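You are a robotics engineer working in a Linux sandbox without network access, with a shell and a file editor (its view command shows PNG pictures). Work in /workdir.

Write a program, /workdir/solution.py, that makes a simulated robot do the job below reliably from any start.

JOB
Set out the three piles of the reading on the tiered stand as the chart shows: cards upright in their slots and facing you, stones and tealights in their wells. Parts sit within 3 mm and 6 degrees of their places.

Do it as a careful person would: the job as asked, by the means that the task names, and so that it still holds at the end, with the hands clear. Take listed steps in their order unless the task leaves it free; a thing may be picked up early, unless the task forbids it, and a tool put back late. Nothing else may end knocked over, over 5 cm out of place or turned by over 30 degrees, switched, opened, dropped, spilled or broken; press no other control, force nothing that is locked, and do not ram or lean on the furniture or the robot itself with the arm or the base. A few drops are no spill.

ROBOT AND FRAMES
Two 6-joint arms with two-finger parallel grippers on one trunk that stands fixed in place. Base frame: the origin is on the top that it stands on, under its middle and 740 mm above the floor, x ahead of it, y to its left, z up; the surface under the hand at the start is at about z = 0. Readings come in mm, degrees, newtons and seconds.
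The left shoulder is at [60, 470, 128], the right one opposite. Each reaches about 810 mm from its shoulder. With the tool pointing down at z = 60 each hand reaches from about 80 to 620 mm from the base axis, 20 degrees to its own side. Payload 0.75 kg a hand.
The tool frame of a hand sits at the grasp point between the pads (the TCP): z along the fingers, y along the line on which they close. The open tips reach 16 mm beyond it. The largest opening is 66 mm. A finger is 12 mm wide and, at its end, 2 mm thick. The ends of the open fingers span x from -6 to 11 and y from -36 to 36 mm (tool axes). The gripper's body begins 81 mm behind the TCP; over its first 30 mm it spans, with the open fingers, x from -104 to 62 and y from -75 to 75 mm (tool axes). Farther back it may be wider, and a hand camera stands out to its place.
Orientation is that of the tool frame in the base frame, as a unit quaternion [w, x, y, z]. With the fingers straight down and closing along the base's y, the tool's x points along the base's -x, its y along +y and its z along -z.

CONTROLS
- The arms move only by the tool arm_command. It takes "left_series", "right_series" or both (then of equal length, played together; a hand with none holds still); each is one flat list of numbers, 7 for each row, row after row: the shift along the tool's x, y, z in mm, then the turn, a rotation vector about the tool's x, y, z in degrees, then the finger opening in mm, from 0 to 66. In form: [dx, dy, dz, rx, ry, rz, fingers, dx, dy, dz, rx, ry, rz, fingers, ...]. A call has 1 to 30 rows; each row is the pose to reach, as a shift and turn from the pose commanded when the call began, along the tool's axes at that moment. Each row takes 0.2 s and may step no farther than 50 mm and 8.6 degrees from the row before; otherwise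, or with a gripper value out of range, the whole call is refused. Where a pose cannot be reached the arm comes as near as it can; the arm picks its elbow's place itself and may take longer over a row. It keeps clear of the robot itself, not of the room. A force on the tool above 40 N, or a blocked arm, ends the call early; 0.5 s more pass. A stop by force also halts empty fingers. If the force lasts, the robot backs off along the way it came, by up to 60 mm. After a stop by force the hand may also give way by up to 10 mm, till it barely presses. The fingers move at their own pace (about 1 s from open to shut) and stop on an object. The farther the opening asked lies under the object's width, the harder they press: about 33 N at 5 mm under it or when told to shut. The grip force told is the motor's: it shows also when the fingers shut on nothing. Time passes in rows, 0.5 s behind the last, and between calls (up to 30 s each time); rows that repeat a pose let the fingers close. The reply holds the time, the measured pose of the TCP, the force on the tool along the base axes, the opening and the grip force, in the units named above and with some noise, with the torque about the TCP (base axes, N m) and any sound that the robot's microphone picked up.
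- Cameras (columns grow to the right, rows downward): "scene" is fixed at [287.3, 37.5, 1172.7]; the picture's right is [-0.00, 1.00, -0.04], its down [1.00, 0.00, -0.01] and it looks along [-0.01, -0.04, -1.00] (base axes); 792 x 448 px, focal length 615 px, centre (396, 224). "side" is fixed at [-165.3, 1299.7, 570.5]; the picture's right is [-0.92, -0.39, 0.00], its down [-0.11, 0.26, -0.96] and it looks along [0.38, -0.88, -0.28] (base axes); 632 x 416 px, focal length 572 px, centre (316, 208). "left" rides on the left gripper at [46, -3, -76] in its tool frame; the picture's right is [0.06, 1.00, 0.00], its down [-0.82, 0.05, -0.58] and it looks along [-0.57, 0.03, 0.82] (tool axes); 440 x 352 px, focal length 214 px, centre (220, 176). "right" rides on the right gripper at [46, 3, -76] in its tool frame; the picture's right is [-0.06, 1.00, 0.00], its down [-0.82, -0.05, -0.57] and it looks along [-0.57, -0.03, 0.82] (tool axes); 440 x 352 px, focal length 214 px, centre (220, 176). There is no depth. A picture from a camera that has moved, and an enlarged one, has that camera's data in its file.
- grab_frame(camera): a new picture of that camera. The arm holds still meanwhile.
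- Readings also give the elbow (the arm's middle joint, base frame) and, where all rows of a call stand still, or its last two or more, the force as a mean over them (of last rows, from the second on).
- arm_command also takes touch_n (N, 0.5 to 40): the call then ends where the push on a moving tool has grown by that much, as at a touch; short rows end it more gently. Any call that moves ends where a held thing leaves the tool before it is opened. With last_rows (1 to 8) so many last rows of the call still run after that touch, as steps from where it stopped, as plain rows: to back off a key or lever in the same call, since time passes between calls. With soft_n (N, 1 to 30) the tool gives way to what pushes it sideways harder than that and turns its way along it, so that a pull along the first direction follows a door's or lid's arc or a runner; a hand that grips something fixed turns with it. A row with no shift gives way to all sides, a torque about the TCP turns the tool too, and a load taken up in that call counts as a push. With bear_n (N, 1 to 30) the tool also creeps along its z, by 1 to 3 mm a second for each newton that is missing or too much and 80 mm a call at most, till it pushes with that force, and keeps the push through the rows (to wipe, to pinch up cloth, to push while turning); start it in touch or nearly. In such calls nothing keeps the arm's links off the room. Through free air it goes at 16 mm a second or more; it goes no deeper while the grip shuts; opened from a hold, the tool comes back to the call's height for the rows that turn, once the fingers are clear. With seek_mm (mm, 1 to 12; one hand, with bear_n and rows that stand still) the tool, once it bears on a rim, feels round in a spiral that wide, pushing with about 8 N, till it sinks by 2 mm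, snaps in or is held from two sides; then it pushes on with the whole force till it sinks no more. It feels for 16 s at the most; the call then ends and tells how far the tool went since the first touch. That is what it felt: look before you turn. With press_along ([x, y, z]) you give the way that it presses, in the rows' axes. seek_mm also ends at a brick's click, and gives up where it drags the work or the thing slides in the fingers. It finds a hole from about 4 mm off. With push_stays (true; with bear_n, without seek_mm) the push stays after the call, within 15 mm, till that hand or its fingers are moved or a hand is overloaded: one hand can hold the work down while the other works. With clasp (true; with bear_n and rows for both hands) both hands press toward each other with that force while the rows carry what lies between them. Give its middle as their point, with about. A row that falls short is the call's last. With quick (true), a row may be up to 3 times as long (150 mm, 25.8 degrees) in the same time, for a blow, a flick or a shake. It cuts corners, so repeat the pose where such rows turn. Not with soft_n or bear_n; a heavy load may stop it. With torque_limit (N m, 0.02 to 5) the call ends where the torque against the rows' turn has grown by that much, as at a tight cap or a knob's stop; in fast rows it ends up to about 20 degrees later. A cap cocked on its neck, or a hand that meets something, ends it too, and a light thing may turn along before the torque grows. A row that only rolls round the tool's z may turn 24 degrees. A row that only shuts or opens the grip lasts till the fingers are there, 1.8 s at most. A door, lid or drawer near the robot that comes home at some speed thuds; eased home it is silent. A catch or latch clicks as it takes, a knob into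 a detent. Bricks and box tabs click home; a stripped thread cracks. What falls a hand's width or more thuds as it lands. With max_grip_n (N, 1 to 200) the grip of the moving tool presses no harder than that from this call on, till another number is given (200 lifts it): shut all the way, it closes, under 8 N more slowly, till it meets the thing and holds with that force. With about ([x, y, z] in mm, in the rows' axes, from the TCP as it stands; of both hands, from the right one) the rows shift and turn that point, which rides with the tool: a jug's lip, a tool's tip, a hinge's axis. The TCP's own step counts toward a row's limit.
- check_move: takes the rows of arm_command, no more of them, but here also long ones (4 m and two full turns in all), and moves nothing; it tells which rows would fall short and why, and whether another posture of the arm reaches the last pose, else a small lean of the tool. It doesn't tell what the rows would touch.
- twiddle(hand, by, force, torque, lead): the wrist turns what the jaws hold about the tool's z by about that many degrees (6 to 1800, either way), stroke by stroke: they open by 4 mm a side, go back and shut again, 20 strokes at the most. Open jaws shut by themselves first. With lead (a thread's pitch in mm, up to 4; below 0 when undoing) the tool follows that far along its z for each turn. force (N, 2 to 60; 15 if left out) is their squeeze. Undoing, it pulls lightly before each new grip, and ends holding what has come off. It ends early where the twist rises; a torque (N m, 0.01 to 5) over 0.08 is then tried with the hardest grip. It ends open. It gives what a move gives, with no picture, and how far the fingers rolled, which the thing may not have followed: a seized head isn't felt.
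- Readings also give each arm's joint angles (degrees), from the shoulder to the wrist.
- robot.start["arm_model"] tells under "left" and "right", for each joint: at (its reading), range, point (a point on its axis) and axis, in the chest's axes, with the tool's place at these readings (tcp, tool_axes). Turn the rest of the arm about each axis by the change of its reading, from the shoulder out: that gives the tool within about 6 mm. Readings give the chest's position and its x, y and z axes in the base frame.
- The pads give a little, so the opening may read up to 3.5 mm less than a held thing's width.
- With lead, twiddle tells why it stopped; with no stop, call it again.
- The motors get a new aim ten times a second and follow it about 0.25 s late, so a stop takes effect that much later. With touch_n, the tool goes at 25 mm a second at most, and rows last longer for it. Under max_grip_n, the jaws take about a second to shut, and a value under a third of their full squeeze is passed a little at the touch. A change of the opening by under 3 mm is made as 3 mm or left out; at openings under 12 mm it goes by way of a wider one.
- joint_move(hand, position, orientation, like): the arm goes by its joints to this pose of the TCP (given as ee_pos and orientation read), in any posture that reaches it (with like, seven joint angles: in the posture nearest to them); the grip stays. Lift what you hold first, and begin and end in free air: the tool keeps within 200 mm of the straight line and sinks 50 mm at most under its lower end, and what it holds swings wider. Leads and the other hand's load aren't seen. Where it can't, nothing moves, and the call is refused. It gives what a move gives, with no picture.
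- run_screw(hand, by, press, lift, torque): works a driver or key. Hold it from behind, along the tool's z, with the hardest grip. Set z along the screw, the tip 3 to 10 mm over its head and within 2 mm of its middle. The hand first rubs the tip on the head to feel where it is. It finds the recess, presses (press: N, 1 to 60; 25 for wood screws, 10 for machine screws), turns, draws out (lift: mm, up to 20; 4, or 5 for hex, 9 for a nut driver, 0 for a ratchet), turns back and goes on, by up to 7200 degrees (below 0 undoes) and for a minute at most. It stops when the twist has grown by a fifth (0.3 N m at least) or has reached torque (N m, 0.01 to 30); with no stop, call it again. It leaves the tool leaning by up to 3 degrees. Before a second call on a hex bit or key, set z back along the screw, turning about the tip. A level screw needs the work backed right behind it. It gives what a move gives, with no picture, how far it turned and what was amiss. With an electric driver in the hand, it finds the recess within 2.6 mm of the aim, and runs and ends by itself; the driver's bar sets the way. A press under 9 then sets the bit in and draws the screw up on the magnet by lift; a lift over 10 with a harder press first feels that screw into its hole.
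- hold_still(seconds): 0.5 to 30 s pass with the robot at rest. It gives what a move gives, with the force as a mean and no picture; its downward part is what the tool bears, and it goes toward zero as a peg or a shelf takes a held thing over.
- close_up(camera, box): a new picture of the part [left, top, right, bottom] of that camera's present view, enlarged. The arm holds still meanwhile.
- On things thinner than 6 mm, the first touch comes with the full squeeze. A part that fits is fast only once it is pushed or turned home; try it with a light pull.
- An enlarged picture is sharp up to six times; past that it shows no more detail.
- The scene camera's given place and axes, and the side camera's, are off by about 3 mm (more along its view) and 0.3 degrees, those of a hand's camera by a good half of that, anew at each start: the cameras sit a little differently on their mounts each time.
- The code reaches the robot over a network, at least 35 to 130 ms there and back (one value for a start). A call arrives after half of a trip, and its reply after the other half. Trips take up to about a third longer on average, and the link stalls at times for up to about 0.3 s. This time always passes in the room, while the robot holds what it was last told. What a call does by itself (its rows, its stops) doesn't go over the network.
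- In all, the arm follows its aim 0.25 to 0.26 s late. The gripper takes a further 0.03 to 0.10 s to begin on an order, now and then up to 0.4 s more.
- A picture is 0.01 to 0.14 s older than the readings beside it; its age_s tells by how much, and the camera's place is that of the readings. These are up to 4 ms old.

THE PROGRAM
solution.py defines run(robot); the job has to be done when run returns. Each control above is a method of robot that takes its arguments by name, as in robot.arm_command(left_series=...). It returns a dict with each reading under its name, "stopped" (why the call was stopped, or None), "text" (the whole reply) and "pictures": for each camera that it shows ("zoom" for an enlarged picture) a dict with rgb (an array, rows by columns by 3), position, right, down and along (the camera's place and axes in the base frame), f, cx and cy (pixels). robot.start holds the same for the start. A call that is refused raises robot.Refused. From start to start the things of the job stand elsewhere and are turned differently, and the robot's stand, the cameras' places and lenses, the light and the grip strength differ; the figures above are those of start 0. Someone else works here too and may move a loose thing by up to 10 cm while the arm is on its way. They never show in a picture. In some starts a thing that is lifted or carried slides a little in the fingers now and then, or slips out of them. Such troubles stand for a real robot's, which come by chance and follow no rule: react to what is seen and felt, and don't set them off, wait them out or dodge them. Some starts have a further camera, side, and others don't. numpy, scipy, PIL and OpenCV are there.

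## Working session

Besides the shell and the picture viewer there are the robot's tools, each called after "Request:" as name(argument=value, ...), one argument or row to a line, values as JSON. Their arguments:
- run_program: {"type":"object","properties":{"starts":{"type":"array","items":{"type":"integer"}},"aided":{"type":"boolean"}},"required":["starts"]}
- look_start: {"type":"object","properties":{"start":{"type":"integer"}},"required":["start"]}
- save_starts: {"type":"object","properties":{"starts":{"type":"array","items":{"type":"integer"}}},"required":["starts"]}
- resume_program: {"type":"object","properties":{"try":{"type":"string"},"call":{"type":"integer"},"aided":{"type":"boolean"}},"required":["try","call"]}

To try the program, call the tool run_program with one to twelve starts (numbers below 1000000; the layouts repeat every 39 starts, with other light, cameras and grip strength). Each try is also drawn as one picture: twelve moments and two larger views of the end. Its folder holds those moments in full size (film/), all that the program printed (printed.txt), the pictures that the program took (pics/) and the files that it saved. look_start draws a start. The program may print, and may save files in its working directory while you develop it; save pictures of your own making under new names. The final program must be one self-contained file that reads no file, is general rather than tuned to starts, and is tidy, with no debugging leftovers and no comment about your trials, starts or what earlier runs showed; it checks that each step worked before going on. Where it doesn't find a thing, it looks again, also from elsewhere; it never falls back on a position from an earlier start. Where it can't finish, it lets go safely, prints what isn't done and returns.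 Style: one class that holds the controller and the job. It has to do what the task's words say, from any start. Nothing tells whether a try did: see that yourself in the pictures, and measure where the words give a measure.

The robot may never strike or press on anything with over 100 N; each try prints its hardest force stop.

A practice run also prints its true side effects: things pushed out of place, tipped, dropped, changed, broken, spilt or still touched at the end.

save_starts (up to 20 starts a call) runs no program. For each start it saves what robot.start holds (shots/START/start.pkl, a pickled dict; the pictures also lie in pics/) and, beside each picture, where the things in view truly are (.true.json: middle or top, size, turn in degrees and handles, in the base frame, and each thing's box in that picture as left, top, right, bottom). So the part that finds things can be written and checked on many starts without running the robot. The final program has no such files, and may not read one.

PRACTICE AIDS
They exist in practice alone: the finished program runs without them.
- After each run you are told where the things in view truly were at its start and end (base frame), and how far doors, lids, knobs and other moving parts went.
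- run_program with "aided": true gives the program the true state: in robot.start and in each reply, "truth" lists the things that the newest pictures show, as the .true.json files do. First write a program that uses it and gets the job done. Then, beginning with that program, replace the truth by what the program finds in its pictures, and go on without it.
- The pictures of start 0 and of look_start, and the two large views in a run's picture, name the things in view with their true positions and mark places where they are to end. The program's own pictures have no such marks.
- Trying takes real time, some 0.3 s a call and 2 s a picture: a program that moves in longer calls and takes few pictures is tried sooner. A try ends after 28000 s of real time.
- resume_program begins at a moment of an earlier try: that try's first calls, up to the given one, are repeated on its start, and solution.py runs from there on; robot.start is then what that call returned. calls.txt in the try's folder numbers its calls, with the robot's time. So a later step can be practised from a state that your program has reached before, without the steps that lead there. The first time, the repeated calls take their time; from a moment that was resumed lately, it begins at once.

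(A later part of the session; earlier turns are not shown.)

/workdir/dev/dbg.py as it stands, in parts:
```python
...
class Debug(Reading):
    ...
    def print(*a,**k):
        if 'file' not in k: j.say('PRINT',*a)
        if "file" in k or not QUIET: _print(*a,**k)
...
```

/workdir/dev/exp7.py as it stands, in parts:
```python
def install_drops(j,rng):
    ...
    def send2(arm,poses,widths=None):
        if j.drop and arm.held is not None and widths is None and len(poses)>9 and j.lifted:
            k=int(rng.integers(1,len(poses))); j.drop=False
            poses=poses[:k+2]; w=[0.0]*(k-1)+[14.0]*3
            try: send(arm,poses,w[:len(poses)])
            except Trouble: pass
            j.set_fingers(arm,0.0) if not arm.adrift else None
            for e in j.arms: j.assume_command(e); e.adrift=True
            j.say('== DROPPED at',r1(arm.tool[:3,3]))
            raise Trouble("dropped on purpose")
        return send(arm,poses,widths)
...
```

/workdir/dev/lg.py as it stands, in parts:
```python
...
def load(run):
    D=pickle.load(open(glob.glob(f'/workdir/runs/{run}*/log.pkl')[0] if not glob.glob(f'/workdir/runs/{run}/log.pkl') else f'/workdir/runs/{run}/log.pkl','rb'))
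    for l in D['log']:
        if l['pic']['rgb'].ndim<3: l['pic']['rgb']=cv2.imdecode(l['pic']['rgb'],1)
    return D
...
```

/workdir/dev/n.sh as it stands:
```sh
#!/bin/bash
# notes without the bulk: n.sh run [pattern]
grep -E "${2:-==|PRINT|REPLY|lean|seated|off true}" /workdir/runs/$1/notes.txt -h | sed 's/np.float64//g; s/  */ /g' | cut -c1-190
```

Request:
run_program(
  starts=[2,6,10,11,14,19,22,26,31,33],
  aided=true,
)

```text
start 2: the program ran to its end; ended at 1753 s after 870 calls; force stops 0; side effects: none; picture: runs/028_start2/film.png
truly, at the start (base frame, mm): moon card middle [312.0, -345.0, 82.0], turned -90.0 degrees; flame card middle [282.0, 345.0, 82.0], turned -90.0 degrees; leaf card middle [382.0, 345.0, 82.0], turned -90.0 degrees; heart card middle [432.0, -345.0, 82.0], turned -90.0 degrees; sun card middle [252.0, -345.0, 82.0], turned -90.0 degrees; star card middle [432.0, 345.0, 82.0], turned -90.0 degrees; river card middle [332.0, 345.0, 82.0], turned -90.0 degrees; key card middle [372.0, -345.0, 82.0], turned -90.0 degrees; feather card middle [232.0, 345.0, 82.0], turned -90.0 degrees; jade marker middle [421.0, -215.0, 30.0], turned 62.0 degrees; yellow tealight middle [177.0, 236.0, 17.0], turned -1.0 degrees; rose quartz marker middle [375.0, 248.0, 30.0], turned -118.0 degrees; teal tealight middle [243.0, -237.0, 17.0], turned 90.0 degrees; lapis marker middle [445.0, 158.0, 30.0], turned -10.0 degrees; pink tealight middle [441.0, -157.0, 17.0], turned 15.0 degrees; tiered stand middle [291.0, 0.0, 46.0], turned -90.0 degrees
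truly, at the end (base frame, mm): moon card middle [371.0, 117.0, 138.0], turned -90.0 degrees; flame card middle [371.0, 0.0, 138.0], turned -90.0 degrees; leaf card middle [371.0, -119.0, 138.0], turned -90.0 degrees; heart card middle [329.0, 116.0, 113.0], turned -90.0 degrees; sun card middle [329.0, 0.0, 113.0], turned -90.0 degrees; star card middle [329.0, -118.0, 113.0], turned -91.0 degrees; river card middle [288.0, 117.0, 88.0], turned -90.0 degrees; key card middle [287.0, 1.0, 88.0], turned -90.0 degrees; feather card middle [287.0, -119.0, 88.0], turned -90.0 degrees; jade marker middle [227.0, 150.0, 40.0], turned 1.0 degrees; yellow tealight middle [226.0, 90.0, 30.0], turned 10.0 degrees; rose quartz marker middle [226.0, 30.0, 40.0], turned -136.0 degrees; teal tealight middle [226.0, -27.0, 30.0], turned 112.0 degrees; lapis marker middle [225.0, -86.0, 40.0], turned 24.0 degrees; pink tealight middle [225.0, -144.0, 30.0], turned 12.0 degrees; sun cloth middle [439.0, 564.0, 25.0], its own corners [[325.0, 579.0, 54.0], [368.0, 530.0, 1.0], [598.0, 545.0, 15.0], [463.0, 706.0, 12.0]], 31% lying open
left []
calls 870 pics 216 t 1753 real 1819 cpu 235

start 6: the program ran to its end; ended at 2021 s after 1024 calls; force stops 0; side effects: none; picture: runs/028_start6/film.png
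truly, at the start (base frame, mm): moon card middle [312.0, -345.0, 82.0], turned -90.0 degrees; flame card middle [282.0, 345.0, 82.0], turned -90.0 degrees; leaf card middle [382.0, 345.0, 82.0], turned -90.0 degrees; heart card middle [432.0, -345.0, 82.0], turned -90.0 degrees; sun card middle [252.0, -345.0, 82.0], turned -90.0 degrees; star card middle [432.0, 345.0, 82.0], turned -90.0 degrees; river card middle [332.0, 345.0, 82.0], turned -90.0 degrees; key card middle [372.0, -345.0, 82.0], turned -90.0 degrees; feather card middle [232.0, 345.0, 82.0], turned -90.0 degrees; jade marker middle [291.0, -253.0, 30.0], turned 6.0 degrees; yellow tealight middle [323.0, 237.0, 17.0], turned 90.0 degrees; rose quartz marker middle [202.0, 247.0, 30.0], turned -82.0 degrees; teal tealight middle [243.0, -237.0, 17.0], turned 90.0 degrees; lapis marker middle [432.0, 111.0, 30.0], turned -160.0 degrees; pink tealight middle [345.0, -249.0, 17.0], turned 162.0 degrees; sun cloth middle [439.0, 564.0, 25.0], its own corners [[325.0, 579.0, 54.0], [368.0, 530.0, 1.0], [599.0, 545.0, 15.0], [464.0, 706.0, 12.0]], 31% lying open
truly, at the end (base frame, mm): moon card middle [371.0, 119.0, 138.0], turned -90.0 degrees; flame card middle [371.0, 0.0, 138.0], turned -90.0 degrees; leaf card middle [371.0, -119.0, 138.0], turned -90.0 degrees; heart card middle [329.0, 118.0, 113.0], turned -90.0 degrees; sun card middle [329.0, -1.0, 113.0], turned -90.0 degrees; star card middle [329.0, -118.0, 113.0], turned -90.0 degrees; river card middle [287.0, 118.0, 88.0], turned -90.0 degrees; key card middle [288.0, 1.0, 88.0], turned -90.0 degrees; feather card middle [287.0, -117.0, 88.0], turned -90.0 degrees; jade marker middle [225.0, 150.0, 40.0], turned 110.0 degrees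; yellow tealight middle [226.0, 90.0, 30.0], turned 76.0 degrees; rose quartz marker middle [226.0, 31.0, 40.0], turned -104.0 degrees; teal tealight middle [226.0, -27.0, 30.0], turned 26.0 degrees; lapis marker middle [225.0, -86.0, 40.0], turned -56.0 degrees; pink tealight middle [226.0, -144.0, 30.0], turned 138.0 degrees; sun cloth middle [439.0, 564.0, 25.0], its own corners [[325.0, 579.0, 54.0], [368.0, 530.0, 1.0], [599.0, 545.0, 15.0], [464.0, 706.0, 12.0]], 31% lying open
left []
calls 1024 pics 245 t 2021 real 2148 cpu 336

start 10: the program ran to its end; ended at 2145 s after 1132 calls; force stops 0; side effects: none; picture: runs/028_start10/film.png
truly, at the start (base frame, mm): moon card middle [312.0, -345.0, 82.0], turned -90.0 degrees; flame card middle [282.0, 345.0, 82.0], turned -90.0 degrees; leaf card middle [382.0, 345.0, 82.0], turned -90.0 degrees; heart card middle [432.0, -345.0, 82.0], turned -90.0 degrees; sun card middle [252.0, -345.0, 82.0], turned -90.0 degrees; star card middle [432.0, 345.0, 82.0], turned -90.0 degrees; river card middle [332.0, 345.0, 82.0], turned -90.0 degrees; key card middle [372.0, -345.0, 82.0], turned -90.0 degrees; feather card middle [232.0, 345.0, 82.0], turned -90.0 degrees; jade marker middle [320.0, -215.0, 30.0], turned -168.0 degrees; yellow tealight middle [250.0, 251.0, 17.0], turned 50.0 degrees; rose quartz marker middle [171.0, 231.0, 30.0], turned 158.0 degrees; teal tealight middle [258.0, -262.0, 17.0], turned -85.0 degrees; lapis marker middle [431.0, 56.0, 30.0], turned -32.0 degrees; pink tealight middle [450.0, -119.0, 17.0], turned 97.0 degrees; sun cloth middle [439.0, 564.0, 25.0], its own corners [[325.0, 579.0, 54.0], [368.0, 530.0, 1.0], [598.0, 545.0, 15.0], [463.0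, 706.0, 12.0]], 31% lying open
truly, at the end (base frame, mm): moon card middle [132.0, 173.0, 6.0], turned 179.0 degrees; flame card middle [371.0, -1.0, 138.0], turned -90.0 degrees; leaf card middle [371.0, -119.0, 138.0], turned -90.0 degrees; heart card middle [331.0, 119.0, 113.0], turned -90.0 degrees; sun card middle [329.0, 1.0, 113.0], turned -90.0 degrees; star card middle [329.0, -117.0, 113.0], turned -90.0 degrees; river card middle [287.0, 117.0, 88.0], turned -90.0 degrees; key card middle [287.0, -1.0, 88.0], turned -90.0 degrees; feather card middle [287.0, -117.0, 88.0], turned -90.0 degrees; jade marker middle [226.0, 150.0, 40.0], turned 162.0 degrees; yellow tealight middle [226.0, 91.0, 30.0], turned 79.0 degrees; rose quartz marker middle [226.0, 30.0, 40.0], turned 159.0 degrees; teal tealight middle [226.0, -27.0, 30.0], turned -136.0 degrees; lapis marker middle [226.0, -87.0, 40.0], turned 32.0 degrees; pink tealight middle [226.0, -144.0, 30.0], turned 114.0 degrees; sun cloth middle [439.0, 564.0, 25.0], its own corners [[325.0, 579.0, 54.0], [368.0, 530.0, 1.0], [598.0, 545.0, 15.0], [463.0, 706.0, 12.0]], 31% lying open
left ['moon card']
calls 1132 pics 287 t 2145 real 2159 cpu 296

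start 11: the program ran to its end; ended at 2070 s after 1081 calls; force stops 0; side effects: none; picture: runs/028_start11/film.png
truly, at the start (base frame, mm): moon card middle [312.0, -345.0, 82.0], turned -90.0 degrees; flame card middle [282.0, 345.0, 82.0], turned -90.0 degrees; leaf card middle [382.0, 345.0, 82.0], turned -90.0 degrees; heart card middle [432.0, -345.0, 82.0], turned -90.0 degrees; sun card middle [252.0, -345.0, 82.0], turned -90.0 degrees; star card middle [432.0, 345.0, 82.0], turned -90.0 degrees; river card middle [332.0, 345.0, 82.0], turned -90.0 degrees; key card middle [372.0, -345.0, 82.0], turned -90.0 degrees; feather card middle [232.0, 345.0, 82.0], turned -90.0 degrees; jade marker middle [438.0, -79.0, 30.0], turned -27.0 degrees; yellow tealight middle [270.0, 235.0, 17.0], turned -35.0 degrees; rose quartz marker middle [197.0, 252.0, 30.0], turned -147.0 degrees; teal tealight middle [338.0, -233.0, 17.0], turned 50.0 degrees; lapis marker middle [408.0, 218.0, 30.0], turned -92.0 degrees; pink tealight middle [448.0, -257.0, 17.0], turned -18.0 degrees; tiered stand middle [291.0, 0.0, 46.0], turned -90.0 degrees
truly, at the end (base frame, mm): moon card middle [371.0, 117.0, 138.0], turned -90.0 degrees; flame card middle [371.0, 0.0, 138.0], turned -90.0 degrees; leaf card middle [372.0, -117.0, 138.0], turned -90.0 degrees; heart card middle [329.0, 119.0, 113.0], turned -90.0 degrees; sun card middle [329.0, 1.0, 113.0], turned -90.0 degrees; star card middle [330.0, -118.0, 113.0], turned -90.0 degrees; river card middle [287.0, 118.0, 88.0], turned -90.0 degrees; key card middle [287.0, 0.0, 88.0], turned -90.0 degrees; feather card middle [287.0, -117.0, 88.0], turned -90.0 degrees; jade marker middle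 [226.0, 148.0, 40.0], turned -73.0 degrees; yellow tealight middle [227.0, 91.0, 30.0], turned -36.0 degrees; rose quartz marker middle [227.0, 30.0, 40.0], turned -5.0 degrees; teal tealight middle [226.0, -27.0, 30.0], turned 24.0 degrees; lapis marker middle [226.0, -88.0, 40.0], turned 75.0 degrees; pink tealight middle [227.0, -144.0, 30.0], turned 11.0 degrees; sun cloth middle [439.0, 564.0, 25.0], its own corners [[325.0, 579.0, 54.0], [368.0, 530.0, 1.0], [598.0, 545.0, 15.0], [463.0, 706.0, 12.0]], 31% lying open
left []
calls 1081 pics 247 t 2070 real 1963 cpu 124

start 14: the program ran to its end; ended at 1956 s after 952 calls; force stops 0; side effects: none; picture: runs/028_start14/film.png
truly, at the start (base frame, mm): moon card middle [312.0, -345.0, 82.0], turned -90.0 degrees; flame card middle [282.0, 345.0, 82.0], turned -90.0 degrees; leaf card middle [382.0, 345.0, 82.0], turned -90.0 degrees; heart card middle [432.0, -345.0, 82.0], turned -90.0 degrees; sun card middle [252.0, -345.0, 82.0], turned -90.0 degrees; star card middle [432.0, 345.0, 82.0], turned -90.0 degrees; river card middle [332.0, 345.0, 82.0], turned -90.0 degrees; key card middle [372.0, -345.0, 82.0], turned -90.0 degrees; feather card middle [232.0, 345.0, 82.0], turned -90.0 degrees; jade marker middle [375.0, -251.0, 30.0], turned -168.0 degrees; yellow tealight middle [356.0, 263.0, 17.0], turned -6.0 degrees; rose quartz marker middle [287.0, 457.0, 14.0], turned 6.0 degrees; teal tealight middle [230.0, -233.0, 17.0], turned 36.0 degrees; lapis marker middle [442.0, 38.0, 30.0], turned -140.0 degrees; pink tealight middle [431.0, -39.0, 17.0], turned -7.0 degrees; sun cloth middle [439.0, 564.0, 25.0], its own corners [[325.0, 579.0, 54.0], [368.0, 530.0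, 1.0], [598.0, 545.0, 15.0], [463.0, 706.0, 12.0]], 31% lying open
truly, at the end (base frame, mm): moon card middle [370.0, 118.0, 138.0], turned -90.0 degrees; flame card middle [371.0, 2.0, 138.0], turned -90.0 degrees; leaf card middle [371.0, -116.0, 138.0], turned -90.0 degrees; heart card middle [328.0, 119.0, 113.0], turned -90.0 degrees; sun card middle [329.0, -1.0, 113.0], turned -90.0 degrees; star card middle [329.0, -117.0, 113.0], turned -90.0 degrees; river card middle [286.0, 117.0, 88.0], turned -90.0 degrees; key card middle [287.0, 1.0, 88.0], turned -90.0 degrees; feather card middle [287.0, -118.0, 88.0], turned -90.0 degrees; jade marker middle [224.0, 150.0, 40.0], turned 49.0 degrees; yellow tealight middle [225.0, 90.0, 30.0], turned 34.0 degrees; rose quartz marker middle [226.0, 31.0, 40.0], turned -148.0 degrees; teal tealight middle [226.0, -27.0, 30.0], turned 67.0 degrees; lapis marker middle [226.0, -87.0, 40.0], turned -109.0 degrees; pink tealight middle [225.0, -144.0, 30.0], turned -127.0 degrees; sun cloth middle [439.0, 564.0, 25.0], its own corners [[325.0, 579.0, 54.0], [368.0, 530.0, 1.0], [598.0, 546.0, 15.0], [463.0, 706.0, 12.0]], 31% lying open
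left []
calls 952 pics 237 t 1956 real 1936 cpu 238

start 19: the program ran to its end; ended at 1557 s after 765 calls; force stops 0; side effects: none; picture: runs/028_start19/film.png
truly, at the start (base frame, mm): moon card middle [312.0, -345.0, 82.0], turned -90.0 degrees; flame card middle [282.0, 345.0, 82.0], turned -90.0 degrees; leaf card middle [382.0, 345.0, 82.0], turned -90.0 degrees; heart card middle [432.0, -345.0, 82.0], turned -90.0 degrees; sun card middle [252.0, -345.0, 82.0], turned -90.0 degrees; star card middle [432.0, 345.0, 82.0], turned -90.0 degrees; river card middle [332.0, 345.0, 82.0], turned -90.0 degrees; key card middle [372.0, -345.0, 82.0], turned -90.0 degrees; feather card middle [232.0, 345.0, 82.0], turned -90.0 degrees; jade marker middle [484.0, -170.0, 14.0], turned -86.0 degrees; yellow tealight middle [323.0, 237.0, 17.0], turned 90.0 degrees; rose quartz marker middle [125.0, 170.0, 15.0], turned -106.0 degrees; teal tealight middle [453.0, -250.0, 17.0], turned -20.0 degrees; lapis marker middle [481.0, 242.0, 21.0], turned 6.0 degrees; pink tealight middle [467.0, -96.0, 14.0], turned 176.0 degrees; sun cloth middle [439.0, 564.0, 25.0], its own corners [[325.0, 579.0, 54.0], [368.0, 530.0, 1.0], [599.0, 545.0, 15.0], [464.0, 706.0, 12.0]], 31% lying open
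truly, at the end (base frame, mm): moon card middle [371.0, 117.0, 138.0], turned -90.0 degrees; flame card middle [371.0, -1.0, 138.0], turned -90.0 degrees; leaf card middle [371.0, -119.0, 138.0], turned -90.0 degrees; heart card middle [330.0, 117.0, 113.0], turned -90.0 degrees; sun card middle [329.0, -1.0, 113.0], turned -90.0 degrees; star card middle [329.0, -117.0, 113.0], turned -90.0 degrees; river card middle [288.0, 117.0, 88.0], turned -90.0 degrees; key card middle [287.0, 1.0, 88.0], turned -90.0 degrees; feather card middle [287.0, -116.0, 88.0], turned -90.0 degrees; jade marker middle [226.0, 150.0, 40.0], turned -61.0 degrees; yellow tealight middle [226.0, 90.0, 30.0], turned 86.0 degrees; rose quartz marker middle [226.0, 30.0, 40.0], turned 88.0 degrees; teal tealight middle [226.0, -26.0, 30.0], turned 28.0 degrees; lapis marker middle [226.0, -88.0, 40.0], turned -46.0 degrees; pink tealight middle [226.0, -144.0, 30.0], turned 60.0 degrees; sun cloth middle [439.0, 564.0, 25.0], its own corners [[325.0, 579.0, 54.0], [368.0, 530.0, 1.0], [599.0, 545.0, 15.0], [464.0, 706.0, 12.0]], 31% lying open
left []
calls 765 pics 193 t 1557 real 1675 cpu 215

start 22: the program ran to its end; ended at 1809 s after 956 calls; force stops 0; side effects: none; picture: runs/028_start22/film.png
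truly, at the start (base frame, mm): moon card middle [312.0, -445.0, 82.0], turned -90.0 degrees; flame card middle [282.0, 245.0, 82.0], turned -90.0 degrees; leaf card middle [382.0, 245.0, 82.0], turned -90.0 degrees; heart card middle [432.0, -445.0, 82.0], turned -90.0 degrees; sun card middle [252.0, -445.0, 82.0], turned -90.0 degrees; star card middle [432.0, 245.0, 82.0], turned -90.0 degrees; river card middle [332.0, 245.0, 82.0], turned -90.0 degrees; key card middle [372.0, -445.0, 82.0], turned -90.0 degrees; feather card middle [232.0, 245.0, 82.0], turned -90.0 degrees; jade marker middle [335.0, -366.0, 30.0], turned -105.0 degrees; yellow tealight middle [277.0, 142.0, 17.0], turned -123.0 degrees; rose quartz marker middle [385.0, 133.0, 30.0], turned 124.0 degrees; teal tealight middle [446.0, -220.0, 17.0], turned 124.0 degrees; lapis marker middle [494.0, 191.0, 21.0], turned 60.0 degrees; pink tealight middle [462.0, -317.0, 16.0], turned -147.0 degrees; sun cloth middle [439.0, 464.0, 25.0], its own corners [[325.0, 479.0, 54.0], [368.0, 430.0, 1.0], [598.0, 445.0, 15.0], [463.0, 606.0, 12.0]], 31% lying open
truly, at the end (base frame, mm): moon card middle [371.0, 17.0, 138.0], turned -90.0 degrees; flame card middle [371.0, -101.0, 138.0], turned -90.0 degrees; leaf card middle [371.0, -219.0, 138.0], turned -90.0 degrees; heart card middle [329.0, 19.0, 113.0], turned -90.0 degrees; sun card middle [329.0, -99.0, 113.0], turned -90.0 degrees; star card middle [329.0, -218.0, 113.0], turned -90.0 degrees; river card middle [288.0, 18.0, 88.0], turned -90.0 degrees; key card middle [288.0, -100.0, 88.0], turned -90.0 degrees; feather card middle [287.0, -217.0, 88.0], turned -90.0 degrees; jade marker middle [226.0, 50.0, 40.0], turned 141.0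 degrees; yellow tealight middle [226.0, -10.0, 30.0], turned -135.0 degrees; rose quartz marker middle [226.0, -70.0, 40.0], turned 16.0 degrees; teal tealight middle [226.0, -126.0, 30.0], turned 135.0 degrees; lapis marker middle [226.0, -187.0, 40.0], turned 107.0 degrees; pink tealight middle [227.0, -244.0, 30.0], turned 90.0 degrees; sun cloth middle [439.0, 464.0, 25.0], its own corners [[325.0, 479.0, 54.0], [368.0, 430.0, 1.0], [598.0, 445.0, 15.0], [463.0, 606.0, 12.0]], 31% lying open
left []
calls 956 pics 223 t 1809 real 1872 cpu 164

start 26: the program ran to its end; ended at 1665 s after 945 calls; force stops 0; side effects: none; picture: runs/028_start26/film.png
truly, at the start (base frame, mm): moon card middle [312.0, -445.0, 82.0], turned -90.0 degrees; flame card middle [282.0, 245.0, 82.0], turned -90.0 degrees; leaf card middle [382.0, 245.0, 82.0], turned -90.0 degrees; heart card middle [432.0, -445.0, 82.0], turned -90.0 degrees; sun card middle [252.0, -445.0, 82.0], turned -90.0 degrees; star card middle [432.0, 245.0, 82.0], turned -90.0 degrees; river card middle [332.0, 245.0, 82.0], turned -90.0 degrees; key card middle [372.0, -445.0, 82.0], turned -90.0 degrees; feather card middle [232.0, 245.0, 82.0], turned -90.0 degrees; jade marker middle [304.0, -325.0, 30.0], turned -78.0 degrees; yellow tealight middle [323.0, 137.0, 17.0], turned 90.0 degrees; rose quartz marker middle [203.0, 125.0, 30.0], turned -33.0 degrees; teal tealight middle [243.0, -337.0, 17.0], turned 90.0 degrees; lapis marker middle [446.0, -72.0, 30.0], turned 137.0 degrees; pink tealight middle [465.0, -255.0, 14.0], turned -75.0 degrees; sun cloth middle [439.0, 464.0, 25.0], its own corners [[325.0, 479.0, 54.0], [368.0, 430.0, 1.0], [599.0, 445.0, 15.0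], [464.0, 606.0, 12.0]], 31% lying open
truly, at the end (base frame, mm): moon card middle [371.0, 18.0, 138.0], turned -90.0 degrees; flame card middle [371.0, -100.0, 138.0], turned -90.0 degrees; leaf card middle [371.0, -218.0, 138.0], turned -90.0 degrees; heart card middle [329.0, 17.0, 113.0], turned -90.0 degrees; sun card middle [329.0, -99.0, 113.0], turned -90.0 degrees; star card middle [329.0, -219.0, 113.0], turned -90.0 degrees; river card middle [287.0, 18.0, 88.0], turned -90.0 degrees; key card middle [288.0, -98.0, 88.0], turned -90.0 degrees; feather card middle [287.0, -217.0, 88.0], turned -90.0 degrees; jade marker middle [226.0, 49.0, 40.0], turned -51.0 degrees; yellow tealight middle [226.0, -8.0, 30.0], turned 70.0 degrees; rose quartz marker middle [225.0, -68.0, 40.0], turned -37.0 degrees; teal tealight middle [227.0, -126.0, 30.0], turned 104.0 degrees; lapis marker middle [226.0, -185.0, 40.0], turned 105.0 degrees; pink tealight middle [226.0, -244.0, 30.0], turned -75.0 degrees; sun cloth middle [439.0, 464.0, 25.0], its own corners [[325.0, 479.0, 54.0], [368.0, 430.0, 1.0], [599.0, 445.0, 15.0], [464.0, 606.0, 12.0]], 31% lying open
left []
calls 945 pics 220 t 1665 real 1816 cpu 167

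start 31: the program ran to its end; ended at 3022 s after 1656 calls; force stops 0; side effects: none; picture: runs/028_start31/film.png
truly, at the start (base frame, mm): moon card middle [312.0, -345.0, 82.0], turned -90.0 degrees; flame card middle [282.0, 345.0, 82.0], turned -90.0 degrees; leaf card middle [382.0, 345.0, 82.0], turned -90.0 degrees; heart card middle [432.0, -345.0, 82.0], turned -90.0 degrees; sun card middle [252.0, -345.0, 82.0], turned -90.0 degrees; star card middle [432.0, 345.0, 82.0], turned -90.0 degrees; river card middle [332.0, 345.0, 82.0], turned -90.0 degrees; key card middle [372.0, -345.0, 82.0], turned -90.0 degrees; feather card middle [232.0, 345.0, 82.0], turned -90.0 degrees; jade marker middle [445.0, -75.0, 30.0], turned -179.0 degrees; yellow tealight middle [323.0, 237.0, 17.0], turned 90.0 degrees; rose quartz marker middle [274.0, 242.0, 30.0], turned 11.0 degrees; teal tealight middle [426.0, -162.0, 17.0], turned -2.0 degrees; lapis marker middle [419.0, 247.0, 30.0], turned -95.0 degrees; pink tealight middle [333.0, -254.0, 17.0], turned 15.0 degrees; sun cloth middle [439.0, 564.0, 25.0], its own corners [[325.0, 579.0, 54.0], [368.0, 530.0, 1.0], [598.0, 545.0, 15.0], [463.0, 706.0, 12.0]], 31% lying open
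truly, at the end (base frame, mm): moon card middle [371.0, 117.0, 138.0], turned -90.0 degrees; flame card middle [371.0, 1.0, 138.0], turned -90.0 degrees; leaf card middle [372.0, -118.0, 138.0], turned -90.0 degrees; heart card middle [329.0, 118.0, 113.0], turned -90.0 degrees; sun card middle [329.0, 2.0, 113.0], turned -90.0 degrees; star card middle [330.0, -119.0, 113.0], turned -90.0 degrees; river card middle [287.0, 119.0, 88.0], turned -90.0 degrees; key card middle [288.0, 0.0, 88.0], turned -90.0 degrees; feather card middle [288.0, -118.0, 88.0], turned -90.0 degrees; jade marker middle [226.0, 148.0, 40.0], turned 164.0 degrees; yellow tealight middle [226.0, 91.0, 30.0], turned 79.0 degrees; rose quartz marker middle [226.0, 31.0, 40.0], turned 10.0 degrees; teal tealight middle [226.0, -27.0, 30.0], turned -81.0 degrees; lapis marker middle [225.0, -88.0, 40.0], turned -73.0 degrees; pink tealight middle [227.0, -144.0, 30.0], turned -40.0 degrees; sun cloth middle [439.0, 564.0, 25.0], its own corners [[325.0, 579.0, 54.0], [368.0, 530.0, 1.0], [598.0, 545.0, 15.0], [463.0, 706.0, 12.0]], 31% lying open
left []
calls 1656 pics 369 t 3022 real 2967 cpu 208

start 33: the program ran to its end; ended at 2635 s after 1362 calls; force stops 2, the hardest at 45 N; side effects: none; picture: runs/028_start33/film.png
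truly, at the start (base frame, mm): moon card middle [312.0, -345.0, 82.0], turned -90.0 degrees; flame card middle [282.0, 345.0, 82.0], turned -90.0 degrees; leaf card middle [382.0, 345.0, 82.0], turned -90.0 degrees; heart card middle [432.0, -345.0, 82.0], turned -90.0 degrees; sun card middle [252.0, -345.0, 82.0], turned -90.0 degrees; star card middle [432.0, 345.0, 82.0], turned -90.0 degrees; river card middle [332.0, 345.0, 82.0], turned -90.0 degrees; key card middle [372.0, -345.0, 82.0], turned -90.0 degrees; feather card middle [232.0, 345.0, 82.0], turned -90.0 degrees; jade marker middle [324.0, -222.0, 30.0], turned 50.0 degrees; yellow tealight middle [378.0, 243.0, 17.0], turned 74.0 degrees; rose quartz marker middle [185.0, 250.0, 30.0], turned 63.0 degrees; teal tealight middle [243.0, -237.0, 17.0], turned 90.0 degrees; lapis marker middle [510.0, 311.0, 21.0], turned 136.0 degrees; pink tealight middle [443.0, -144.0, 17.0], turned 68.0 degrees; sun cloth middle [439.0, 564.0, 25.0], its own corners [[325.0, 579.0, 54.0], [368.0, 530.0, 1.0], [598.0, 545.0, 15.0], [463.0, 706.0, 12.0]], 31% lying open
truly, at the end (base frame, mm): moon card middle [373.0, 120.0, 138.0], turned -90.0 degrees; flame card middle [372.0, 0.0, 138.0], turned -90.0 degrees; leaf card middle [371.0, -119.0, 138.0], turned -90.0 degrees; heart card middle [331.0, 120.0, 113.0], turned -90.0 degrees; sun card middle [330.0, 1.0, 113.0], turned -90.0 degrees; star card middle [329.0, -116.0, 113.0], turned -90.0 degrees; river card middle [289.0, 120.0, 88.0], turned -90.0 degrees; key card middle [288.0, 2.0, 88.0], turned -90.0 degrees; feather card middle [287.0, -116.0, 88.0], turned -90.0 degrees; jade marker middle [228.0, 151.0, 40.0], turned 31.0 degrees; yellow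 tealight middle [227.0, 91.0, 30.0], turned 76.0 degrees; rose quartz marker middle [227.0, 33.0, 40.0], turned 67.0 degrees; teal tealight middle [226.0, -25.0, 30.0], turned 105.0 degrees; lapis marker middle [226.0, -87.0, 40.0], turned -176.0 degrees; pink tealight middle [226.0, -142.0, 30.0], turned 85.0 degrees; sun cloth middle [439.0, 564.0, 25.0], its own corners [[325.0, 579.0, 54.0], [368.0, 530.0, 1.0], [598.0, 545.0, 15.0], [463.0, 706.0, 12.0]], 31% lying open
left []
calls 1362 pics 322 t 2635 real 2783 cpu 265
```

```bash
cd /workdir; cat > dev/p.sh <<'E'
#!/bin/bash
/workdir/dev/n.sh $1 "${2:-PRINT|REPLY|RESULT|DROPPED}" | grep -v "on purpose" | cut -c1-${3:-150} | awk '{k=$0; sub(/^\[[^]]*\] /,"",k); if(k==p){c++}else{if(p!="")print first, (c>1?"x"c:""); first=$0; c=1}; p=k} END{print first, (c>1?"x"c:"")}'
E
chmod +x dev/p.sh; for s in 2 6 10 11 14 19 22 26 31 33; do echo "--- $s"; dev/p.sh 028_start$s "PRINT|REPLY|RESULT.*False" 130; done; grep -h "lifted" runs/028*/notes.txt | sed 's/.*lag \[//; s/\]//' | awk '{print int(sqrt($1*$1+$2*$2+$3*$3))}' | sort -n | uniq -c | tr '\n' ';'
```

```text
--- 2
[270 t=464 p78] REPLY stopped in row 17 (right hand): the held thing left the tool; the commanded pose is now the measured one []  
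[274 t=468 p78] PRINT the right arm was stopped in row 17 (right hand): the held thing left the tool; the commanded pose is now th 
[605 t=1140 p150] REPLY stopped in row 5 (left hand): the held thing left the tool; the commanded pose is now the measured one []  
[870 t=1753 p215] PRINT The reading is set out. 
--- 6
[268 t=440 p82] REPLY stopped in row 9 (left hand): the held thing left the tool; the commanded pose is now the measured one [] [3 
[272 t=445 p82] PRINT the left arm was stopped in row 9 (left hand): the held thing left the tool; the commanded pose is now the m 
[287 t=467 p87] REPLY stopped in row 6 (left hand): the held thing left the tool; the commanded pose is now the measured one [] [4 
[291 t=472 p87] PRINT the left arm was stopped in row 6 (left hand): the held thing left the tool; the commanded pose is now the m 
[1024 t=2021 p244] PRINT The reading is set out. 
--- 10
[296 t=566 p93] PRINT the right arm finds no free way 
[311 t=637 p101] == RESULT moon card False 
[1132 t=2145 p286] PRINT Not done: the top card of pile 1 
--- 11
[1081 t=2070 p246] PRINT The reading is set out. 
--- 14
[952 t=1956 p236] PRINT The reading is set out. 
--- 19
[765 t=1557 p192] PRINT The reading is set out. 
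--- 22
[499 t=905 p125] PRINT the top card of pile 2 has slipped 
[956 t=1809 p222] PRINT The reading is set out. 
--- 26
[763 t=1240 p180] REPLY stopped in row 28 (right hand): the arm was blocked (hand on the other arm); the commanded pose is now the 
[763 t=1240 p180] PRINT the right arm was stopped in row 28 (right hand): the arm was blocked (hand on the other arm); the command 
[945 t=1665 p219] PRINT The reading is set out. 
--- 31
[820 t=1455 p199] PRINT the fingers have missed the middle card of pile 2 
[1167 t=2027 p261] REPLY stopped in row 4 (right hand): the held thing left the tool; the commanded pose is now the measured one [ 
[1171 t=2032 p261] PRINT the right arm was stopped in row 4 (right hand): the held thing left the tool; the commanded pose is now  
[1656 t=3022 p368] PRINT The reading is set out. 
--- 33
[135 t=235 p47] REPLY stopped in row 9 (right hand): the held thing left the tool; the commanded pose is now the measured one [] [ 
[139 t=240 p47] PRINT the right arm was stopped in row 9 (right hand): the held thing left the tool; the commanded pose is now the 
[755 t=1347 p176] REPLY stopped in row 19 (right hand): the force on the tool passed its limit at 45 N (the readings are from afte 
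[759 t=1352 p176] PRINT the right arm was stopped in row 19 (right hand): the force on the tool passed its limit at 45 N (the read 
[782 t=1451 p183] REPLY stopped in row 17 (right hand): the force on the tool passed its limit at 45 N (the readings are from afte 
[786 t=1456 p183] PRINT the right arm was stopped in row 17 (right hand): the force on the tool passed its limit at 45 N (the read 
[1362 t=2635 p321] PRINT The reading is set out. 
     56 0;    139 1;     42 2;      2 3;      1 4;      1 91;      1 109;
```

```bash
cd /workdir && cat > dev/w.sh <<'E'
#!/bin/bash
# w.sh run from to
sed 's/np.float64//g; s/  */ /g' /workdir/runs/$1/notes.txt | awk -F'[][ ]' "\$2>=$2 && \$2<=$3" | grep -vE "${4:-steady}" | cut -c1-${5:-170}
E
chmod +x dev/w.sh; dev/w.sh 028_start26 740 775 steady 330; grep -E "^ *(76[0-4]) " runs/028_start26/calls.txt | cut -c1-250; echo; dev/w.sh 028_start33 735 815; echo; dev/w.sh 028_start10 275 311
```

```text
[740 t=1141 p171] fit card river card left 78 0.22 err [ -15.6 -170.2 63. ] tilt 2.1/76
[742 t=1145 p172] fit lead river card scene 373 0.9 err [-3. -1.7 9.2] tilt 75.2/76
[747 t=1170 p175] fit fallen river card left 1020 0.82 err [ 0.6 -1.1 1.8] tilt 75.8/76
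[747 t=1170 p175] == pickup river card left 7.6 w 23.94 pad [ 0. 131.] z [-0.5, -0.6, -0.62] at [303.3 183.1 28.8] tilt 76
[753 t=1196 p178] fit fallen river card left 1010 0.81 err [ 0.4 -1. 1.6] tilt 75.9/76
[753 t=1196 p178] == pickup river card left 7.7 w 23.94 pad [ 0. 131.] z [-0.51, -0.6, -0.62] at [303.1 183.2 28.6] tilt 76
[756 t=1212 p178] shut 6.8 23.3 idle 18.3
[758 t=1218 p178] lifted lag [-0.5 -0.5 1.2]
[759 t=1218 p179] scene 226 0.96 [-0.01, 0.1, 0.0]
[761 t=1222 p180] fit held river card scene 335 0.83 err [-1.1 -4.6 0.8] tilt 84.6/84
[761 t=1222 p180] == grip changed by [ 0. 0.9 -5.8 -0.8 -0. 0. ]
[763 t=1240 p180] REPLY stopped in row 28 (right hand): the arm was blocked (hand on the other arm); the commanded pose is now the measured one [] [51.9, 10.8, 0.0, 88.1, -17.9, 112.4, -37.7] [72.7, 15.8, 0.0, 84.0, -34.1, 34.7, 94.9]
[763 t=1240 p180] PRINT the right arm was stopped in row 28 (right hand): the arm was blocked (hand on the other arm); the commanded pose is now the measured one
[764 t=1240 p181] scene 113 0.97 [-0.02, -0.06, -0.01]
[764 t=1240 p181] ANCHOR left [0. 0. 0. 0. 0. 0.]
[766 t=1242 p181] ANCHOR right [ 0. -0. 0.1 -0. -0. 0.1]
[769 t=1245 p182] fit card river card right 351 0.88 err [ 0.8 -2.3 -2.8] tilt 1.6/2
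[769 t=1245 p182] gauged foot-goal [ 44.9 223.2 42.2 -0.3 1.5] sq 22.9
[771 t=1246 p183] fit card river card right 347 0.86 err [ 0.3 -2.1 -1.9] tilt 2.1/2
[771 t=1246 p183] gauged foot-goal [ 44.7 225.3 23.1 -0.4 2.1] sq 22.4
760 1221.5 s arm_command
761 1221.6 s close_up
762 1233.2 s arm_command
763 1239.5 s arm_command
764 1239.5 s close_up

[735 t=1251 p169] fit card key card left 66 0.19 err [164.5 33. 71. ] tilt 3.1/101
[737 t=1255 p170] fit lead key card scene 288 0.92 err [ 1.3 0.1 -0.7] tilt 100.6/101
[742 t=1285 p173] fit fallen key card right 856 0.91 err [0.6 0.5 0.2] tilt 101.1/101
[742 t=1285 p173] == pickup key card right 17.4 w 28.560000000000002 pad [-39.8 29.4] z [0.52, 0.55, -0.65] at [121.8 -27.8 15.2] tilt 101
[749 t=1323 p176] fit fallen key card right 867 0.93 err [0.5 1.3 0.6] tilt 101.4/101
[749 t=1323 p176] == pickup key card right 18.0 w 28.560000000000002 pad [-39.8 29.4] z [0.53, 0.55, -0.65] at [121.6 -27.1 15.6] tilt 101
[752 t=1338 p176] shut 15.7 26.0 idle 20.6
[754 t=1342 p176] lifted lag [-0.3 3.6 91.9]
[755 t=1347 p176] REPLY stopped in row 19 (right hand): the force on the tool passed its limit at 45 N (the readings are from after the stop); the commanded pose is now t
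[755 t=1347 p176] ANCHOR left [0. 0. 0. 0. 0. 0.]
[756 t=1348 p176] ANCHOR right [ 0. -0.4 0. 0.5 -0.1 -0.6]
[757 t=1348 p176] LOST key card tool [151.6 -57.7 35.9]
[759 t=1352 p176] PRINT the right arm was stopped in row 19 (right hand): the force on the tool passed its limit at 45 N (the readings are from after the stop); the comma
[760 t=1352 p177] scene 181 0.95 [0.03, 0.15, -0.05]
[768 t=1386 p180] fit fallen key card right 840 0.9 err [0.8 0.2 0.2] tilt 100.2/100
[768 t=1386 p180] == pickup key card right 17.2 w 28.560000000000002 pad [-39.8 29.4] z [0.5, 0.57, -0.66] at [125.9 -1.2 16.2] tilt 100
[774 t=1416 p183] fit fallen key card right 840 0.9 err [0.8 0.1 0.3] tilt 79.8/100
[774 t=1416 p183] == pickup key card right 17.0 w 28.560000000000002 pad [ 39.8 112.6] z [0.5, 0.57, -0.66] at [125.9 -1.3 16.3] tilt 80
[779 t=1443 p183] shut 14.0 26.0 idle 20.6
[781 t=1447 p183] lifted lag [ 9.1 2.3 109.3]
[782 t=1451 p183] REPLY stopped in row 17 (right hand): the force on the tool passed its limit at 45 N (the readings are from after the stop); the commanded pose is now t
[782 t=1451 p183] ANCHOR left [0. 0. 0. 0. 0. 0.]
[783 t=1452 p183] ANCHOR right [ 0.3 -0.3 0. 1.4 -0.1 -1.5]
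[784 t=1453 p183] LOST key card tool [141.9 -43.6 26.5]
[786 t=1456 p183] PRINT the right arm was stopped in row 17 (right hand): the force on the tool passed its limit at 45 N (the readings are from after the stop); the comma
[787 t=1456 p184] scene 148 0.78 [0.68, 0.94, -0.3]
[789 t=1456 p186] scene 139 0.79 [0.67, 0.88, -0.32]
[797 t=1491 p189] fit fallen key card left 813 0.87 err [1. 0.7 0. ] tilt 99.1/99
[797 t=1491 p189] == pickup key card left 17.5 w 28.560000000000002 pad [39.8 91.8] z [-0.1, -0.63, -0.77] at [138. 18.3 18. ] tilt 99
[803 t=1522 p192] fit fallen key card left 807 0.87 err [ 0.7 0.8 -0.1] tilt 80.9/99
[803 t=1522 p192] == pickup key card left 17.9 w 28.560000000000002 pad [-39.8 50.2] z [-0.1, -0.63, -0.77] at [137.7 18.5 17.9] tilt 81
[806 t=1539 p192] shut 14.0 25.6 idle 18.9
[808 t=1547 p192] lifted lag [ 1.3 -0.4 2. ]
[809 t=1547 p193] scene 111 0.86 [0.64, 0.94, -0.2]
[812 t=1555 p194] fit held key card scene 258 0.71 err [ 0.8 -2.7 3. ] tilt 66.5/66
[812 t=1555 p194] == grip changed by [ -0. 86.5 42.1 -179.8 -0. 0. ]
[812 t=1555 p194] == hand_over from left pad [45.9 92.3]

[277 t=475 p89] fit fallen moon card right 556 0.65 err [ 0.7 0.4 -1.1] tilt 126.3/54
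[277 t=475 p89] == pickup moon card right 1.0 w 18.0 pad [-34.5 52. ] z [0.6, -0.67, -0.44] at [ 301.8 -313. 50.9] tilt 126
[283 t=510 p92] fit fallen moon card right 537 0.63 err [ 0.5 0.8 -1.8] tilt 126.3/54
[283 t=510 p92] == pickup moon card right 1.4 w 18.0 pad [-34.5 52. ] z [0.6, -0.67, -0.44] at [ 301.5 -312.7 50.2] tilt 126
[288 t=539 p92] shut 0.0 33.4 idle 26.6
[290 t=543 p92] lifted lag [ 0.1 -0.4 1.1]
[291 t=543 p93] scene 448 0.97 [0.0, 0.05, 0.0]
[294 t=564 p93] LOST moon card tool [122.4 161.9 95.1]
[296 t=566 p93] PRINT the right arm finds no free way
[297 t=566 p94] scene 354 0.92 [0.0, 0.04, -0.0]
[306 t=609 p98] fit lead moon card scene 347 0.88 err [-1.3 -1.3 8.8] tilt 90.7/90
[311 t=637 p101] fit fallen moon card left 1001 0.85 err [-1.1 -1.9 2.9] tilt 90.1/90
[311 t=637 p101] == NO PLAN moon card [-241. 53.5 -129.1] 90.1 true ([-240.0, 55.0, -132.0], 90)
[311 t=637 p101] == RESULT moon card False
[311 t=637 p101] == plan leaf card left 3.3 goal z [-0.0, -0.77, -0.64] at [377.7 352.9 82.1] off [ 9.3 462.4 -55.9]
```

```bash
cd /workdir && sed -n 125,344p src/a_geom.py
```

```text
def difference(pose, other):
    """The six numbers by which pose is nudged to give other."""
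    step = invert(pose) @ other
    return np.r_[step[:3, 3], rotation_vector(step[:3, :3])]


def unit(vectors):
    vectors = np.asarray(vectors, float)
    return vectors / (np.linalg.norm(vectors, axis=-1, keepdims=True) + 1e-12)


def angle_between(a, b):
    return np.degrees(np.arccos(np.clip((unit(a) * unit(b)).sum(-1), -1, 1)))


def swing(a, b):
    """The least rotation that takes direction a to direction b."""
    return rotation(unit(np.cross(a, b)) * angle_between(a, b)[..., None])


def fan(axis):
    """Directions about an axis, the nearest to it first."""
    spread = [slant * axes[:, 0] - UP for slant in (0.35, 0.7, 1.1)
              for axes in turn(2, np.arange(0, 360, 45))]
    return np.array([-UP] + spread) @ swing(-UP, axis).T


def pointing_down(yaw, tilt=0.0):
    """Tool axes for fingers that point down, tilted about their closing line."""
    return turn(2, yaw) @ turn(1, 180.0 + np.asarray(tilt))


# --------------------------------------------------------------------------
# Arm kinematics

def linkage(shoulder, q):
    """Elbow, wrist and tool pose for joint angles of shape (..., 6)."""
    base = turn(2, q[..., 0])
    elbow = shoulder + UPPER_ARM * (base @ turn(1, q[..., 1] + ELBOW_SET))[..., 2]
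    forearm = base @ turn(1, q[..., 1] + q[..., 2] - 90)
    wrist = elbow + FOREARM * forearm[..., 0]
    axes = forearm @ turn(0, q[..., 3]) @ turn(1, q[..., 4] + 90) @ turn(2, q[..., 5])
    return elbow, wrist, frame(wrist + HAND * axes[..., 2], axes)


def forward(shoulder, q):
    return linkage(shoulder, q)[2]


def inverse(shoulder, tool):
    """Joint angles, elbow up and wrist bent down, for tool poses."""
    reach = tool[..., :3, 3] - HAND * tool[..., :3, 2] - shoulder
    out, up = np.hypot(reach[..., 0], reach[..., 1]), reach[..., 2]
    span = np.hypot(out, up)
    cosine = (UPPER_ARM ** 2 + span ** 2 - FOREARM ** 2) / (2 * UPPER_ARM * span)
    upper = np.arctan2(out, up) - np.arccos(np.clip(cosine, -1, 1))
    dip = np.degrees(np.arctan2(UPPER_ARM * np.cos(upper) - up, out - UPPER_ARM * np.sin(upper)))
    base = np.degrees(np.arctan2(reach[..., 1], reach[..., 0]))
    lift = np.degrees(upper) - ELBOW_SET
    hand = np.swapaxes(turn(2, base) @ turn(1, dip), -1, -2) @ tool[..., :3, :3] @ turn(1, -90.0)
    wrist = np.degrees([np.arctan2(hand[..., 1, 0], -hand[..., 2, 0]),
                        np.arccos(np.clip(hand[..., 0, 0], -1, 1)),
                        np.arctan2(hand[..., 0, 1], hand[..., 0, 2])])
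    return np.stack([base, lift, dip + 90 - lift, *wrist], axis=-1)


def in_range(q):
    return ((q >= JOINT_LOW) & (q <= JOINT_HIGH)).all(-1)


def shoulder_load(q):
    """Gravity's torque on the shoulder, as a share of that at full stretch."""
    upper = np.sin(np.radians(q[..., 1] + ELBOW_SET))
    lower = np.cos(np.radians(q[..., 1] + q[..., 2] - 90))
    hand = forward(np.zeros(3), q * [0, 1, 1, 1, 1, 1])[..., 0, 2]
    return 0.585 * upper + 0.355 * lower + 0.06 * hand


def joint_loads(q):
    """Gravity's torque on each joint, as a share of its most, less its usual share."""
    roll, pitch = np.radians(q[..., 3]), np.radians(q[..., 4])
    dip = np.radians(q[..., 1] + q[..., 2] - 90)
    loads = np.zeros(q.shape)
    loads[..., 1] = shoulder_load(q) - 0.7
    loads[..., 2] = np.cos(dip) - 0.8
    loads[..., 3] = -np.cos(dip) * np.sin(roll) * np.sin(pitch)
    loads[..., 4] = np.cos(dip) * np.cos(roll) * np.cos(pitch) - np.sin(dip) * np.sin(pitch)
    return loads


def droop(q):
    """How far each joint comes to rest from its command, friction aside."""
    sag = np.zeros(q.shape)
    sag[..., 1] = 1.6 * shoulder_load(q) + 0.08
    sag[..., 2] = 0.5
    sag[..., 4] = 0.1
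    return sag


def friction(q):
    """How far each joint trails its command."""
    lag = np.zeros(q.shape) + [0.3, 0.0, 0.38, 0.11, 0.11, 0.18]
    lag[..., 1] = 0.15 + 0.75 * np.abs(shoulder_load(q))
    return lag


# --------------------------------------------------------------------------
# Bodies: the robot is a set of balls (x, y, z, radius), the room a set of solids.

def gripper_balls(width, padding=0.0):
    """The fingers, and the body of the gripper grown by padding."""
    fingers, body = [], [(53, 0, -78, 15), (-5, 0, -112, 32), (-42, 0, -112, 22),
                         (0, 0, -150, 30), (0, 0, -195, 34)]
    for side in (-1, 1):
        for z in (14.5, 10, 4, -4, -14, -27, -42, -58):
            back = min(16 - z, 56)
            radius, half = max(1.5, 1 + 0.195 * back), 6 + 0.3 * back
            fingers += [(x + 1, side * (width / 2 + radius), z, radius)
                        for x in (radius - half, 0, half - radius)]
        body += [(x, side * y, -84, 16) for x in (-8, 8) for y in (12, 37, 62)]
        body += [(x, side * 12, z, 13) for x in (-95, -66) for z in (-101, -124)]
    return np.vstack([fingers, np.add(body, [0, 0, 0, padding])])


def thing_balls(kind):
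    if kind == "card":
        across = np.linspace(-0.5, 0.5, 8) * (CARD_WIDTH - 2)
        return np.array([(0, y, z, 1) for y in across
                         for z in np.linspace(1, CARD_HEIGHT - 1, 11)
                         if z < 2 or abs(y) == across[-1]])
    if kind == "stone":
        return np.array([(0, 0, 13, 14.5), (0, 0, 29, 13)], float)
    around = np.radians(np.arange(0, 360, 45))
    return np.array([(12 * np.cos(a), 12 * np.sin(a), 7.5, 7.5) for a in around])


def moved_balls(pose, balls):
    return np.c_[place(pose, balls[:, :3]), balls[:, 3]]


def arm_balls(shoulder, q, hand_balls):
    """All balls of an arm for joint angles of shape (n, 6), as (n, balls, 4)."""
    elbow, wrist, tool = linkage(shoulder, q)
    along = np.linspace(0, 1, 7)[:-1, None]
    corner = shoulder + FOREARM * (turn(2, q[:, 0]) @ turn(1, q[:, 1]))[..., 2]
    centres = [hand_balls[:, :3] @ np.swapaxes(tool[:, :3, :3], 1, 2) + tool[:, None, :3, 3],
               elbow[:, None] + along * (wrist - elbow)[:, None], corner[:, None],
               elbow[:, None] + along[1:4] * (shoulder - elbow)[:, None]]
    radii = np.r_[hand_balls[:, 3], [36] * 6, 56, [36] * 3]
    centres = np.concatenate(centres, axis=1)
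    return np.dstack([centres, np.broadcast_to(radii, centres.shape[:2])])


def solid(pose, low, high, round_=False):
    """A box, or the cylinder within it, by two corners in a pose's frame."""
    low, high = np.asarray(low, float), np.asarray(high, float)
    return Record(pose=pose @ frame((low + high) / 2), half=(high - low) / 2, round=round_)


def thing_solid(kind, pose, slack=0.0):
    x, y, z = HALF_SIZES[kind]
    return solid(pose, (-x - slack, -y - slack, 0), (x + slack, y + slack, 2 * z + slack),
                 kind != "card")


def stand_solids(stand):
    solids = [solid(stand, (STAND_FRONT, -STAND_HALF_WIDTH, -20),
                    (STEP_START, STAND_HALF_WIDTH, TRAY_TOP))]
    for i, top in enumerate(STEP_TOPS):
        solids.append(solid(stand, (STEP_START + i * STEP_DEPTH, -STAND_HALF_WIDTH, -20),
                            (STEP_START + (i + 1) * STEP_DEPTH, STAND_HALF_WIDTH, top)))
    return solids


def clearance(balls, solids):
    """The least gap to any solid, for each set in balls of shape (n, balls, 4)."""
    gap = np.full(len(balls), 1e3)
    centres, radii = balls[..., :3], balls[..., 3]
    low, high = centres.min((0, 1)), centres.max((0, 1))
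    for body in solids:
        extent = np.abs(body.pose[:3, :3]) @ body.half + 80
        if (body.pose[:3, 3] + extent < low).any() or (body.pose[:3, 3] - extent > high).any():
            continue
        x, y, z = np.moveaxis(np.abs((centres - body.pose[:3, 3]) @ body.pose[:3, :3]), -1, 0)
        if body.round:
            out = [np.hypot(x, y) - body.half[0], z - body.half[2]]
        else:
            out = [x - body.half[0], y - body.half[1], z - body.half[2]]
        outside = np.sqrt(sum(np.maximum(part, 0) ** 2 for part in out))
        inside = np.minimum(np.maximum.reduce(out), 0)
        gap = np.minimum(gap, (outside + inside - radii).min(1))
    return gap


def ball_clearance(balls, others):
    """The least gap to the big balls of another arm."""
    mine, others = balls[:, balls[0, :, 3] > 10], others[others[:, 3] > 4]
    squares = ((mine[..., :3] ** 2).sum(-1)[..., None] + (others[:, :3] ** 2).sum(-1)
               - 2 * mine[..., :3] @ others[:, :3].T)
    return (np.sqrt(np.maximum(squares, 0)) - mine[..., 3:] - others[:, 3]).min((1, 2))


def hidden(eye, points, solids, balls=()):
    """Which points a solid or a ball hides from the eye."""
    result = np.zeros(len(points), bool)
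    for body in solids:
        local = invert(body.pose)
        start = place(local, points)
        ray = place(local, eye) - start + 1e-9
        half = np.where(body.half > 3, body.half - 2, body.half)
        a, b = (-half - start) / ray, (half - start) / ray
        enter, leave = np.minimum(a, b).max(1), np.maximum(a, b).min(1)
        result |= (enter < leave) & (leave > 0) & (enter < 1)
    if len(balls):
        centres, radii = balls[:, :3] - eye, 1.35 * balls[:, 3] + 1
        ahead = np.linalg.norm(centres, axis=1) > radii + 2
        centres, radii = centres[ahead], radii[ahead]
        length = np.linalg.norm(points - eye, axis=1, keepdims=True)
        along = (points - eye) @ centres.T / length
```

```bash
cd /workdir && grep -h "REPLY" runs/028_start33/notes.txt | sed 's/np.float64//g' | tail -2 | cut -c150-400; python3 - <<'E'
import pickle
s=pickle.load(open('/workdir/shots/0/start.pkl','rb'))
print(s['arm_model']['right']['range'])
E
```

```text
mmanded pose is now the measured one [] [8.6, -28.1, 0.0, 105.6, -3.2, 99.0, 6.9] [90.5, 15.0, 0.0, 132.7, -108.3, 39.0, -139.6]
mmanded pose is now the measured one [] [8.6, -28.1, 0.0, 105.6, -3.2, 99.0, 6.8] [90.4, 16.9, 0.0, 129.9, -108.4, 35.9, -140.9]
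[[-175.0, 175.0], [-104.0, 70.0], [0.0, 0.0], [2.0, 178.0], [-175.0, 175.0], [-105.0, 126.0], [-175.0, 175.0]]
```

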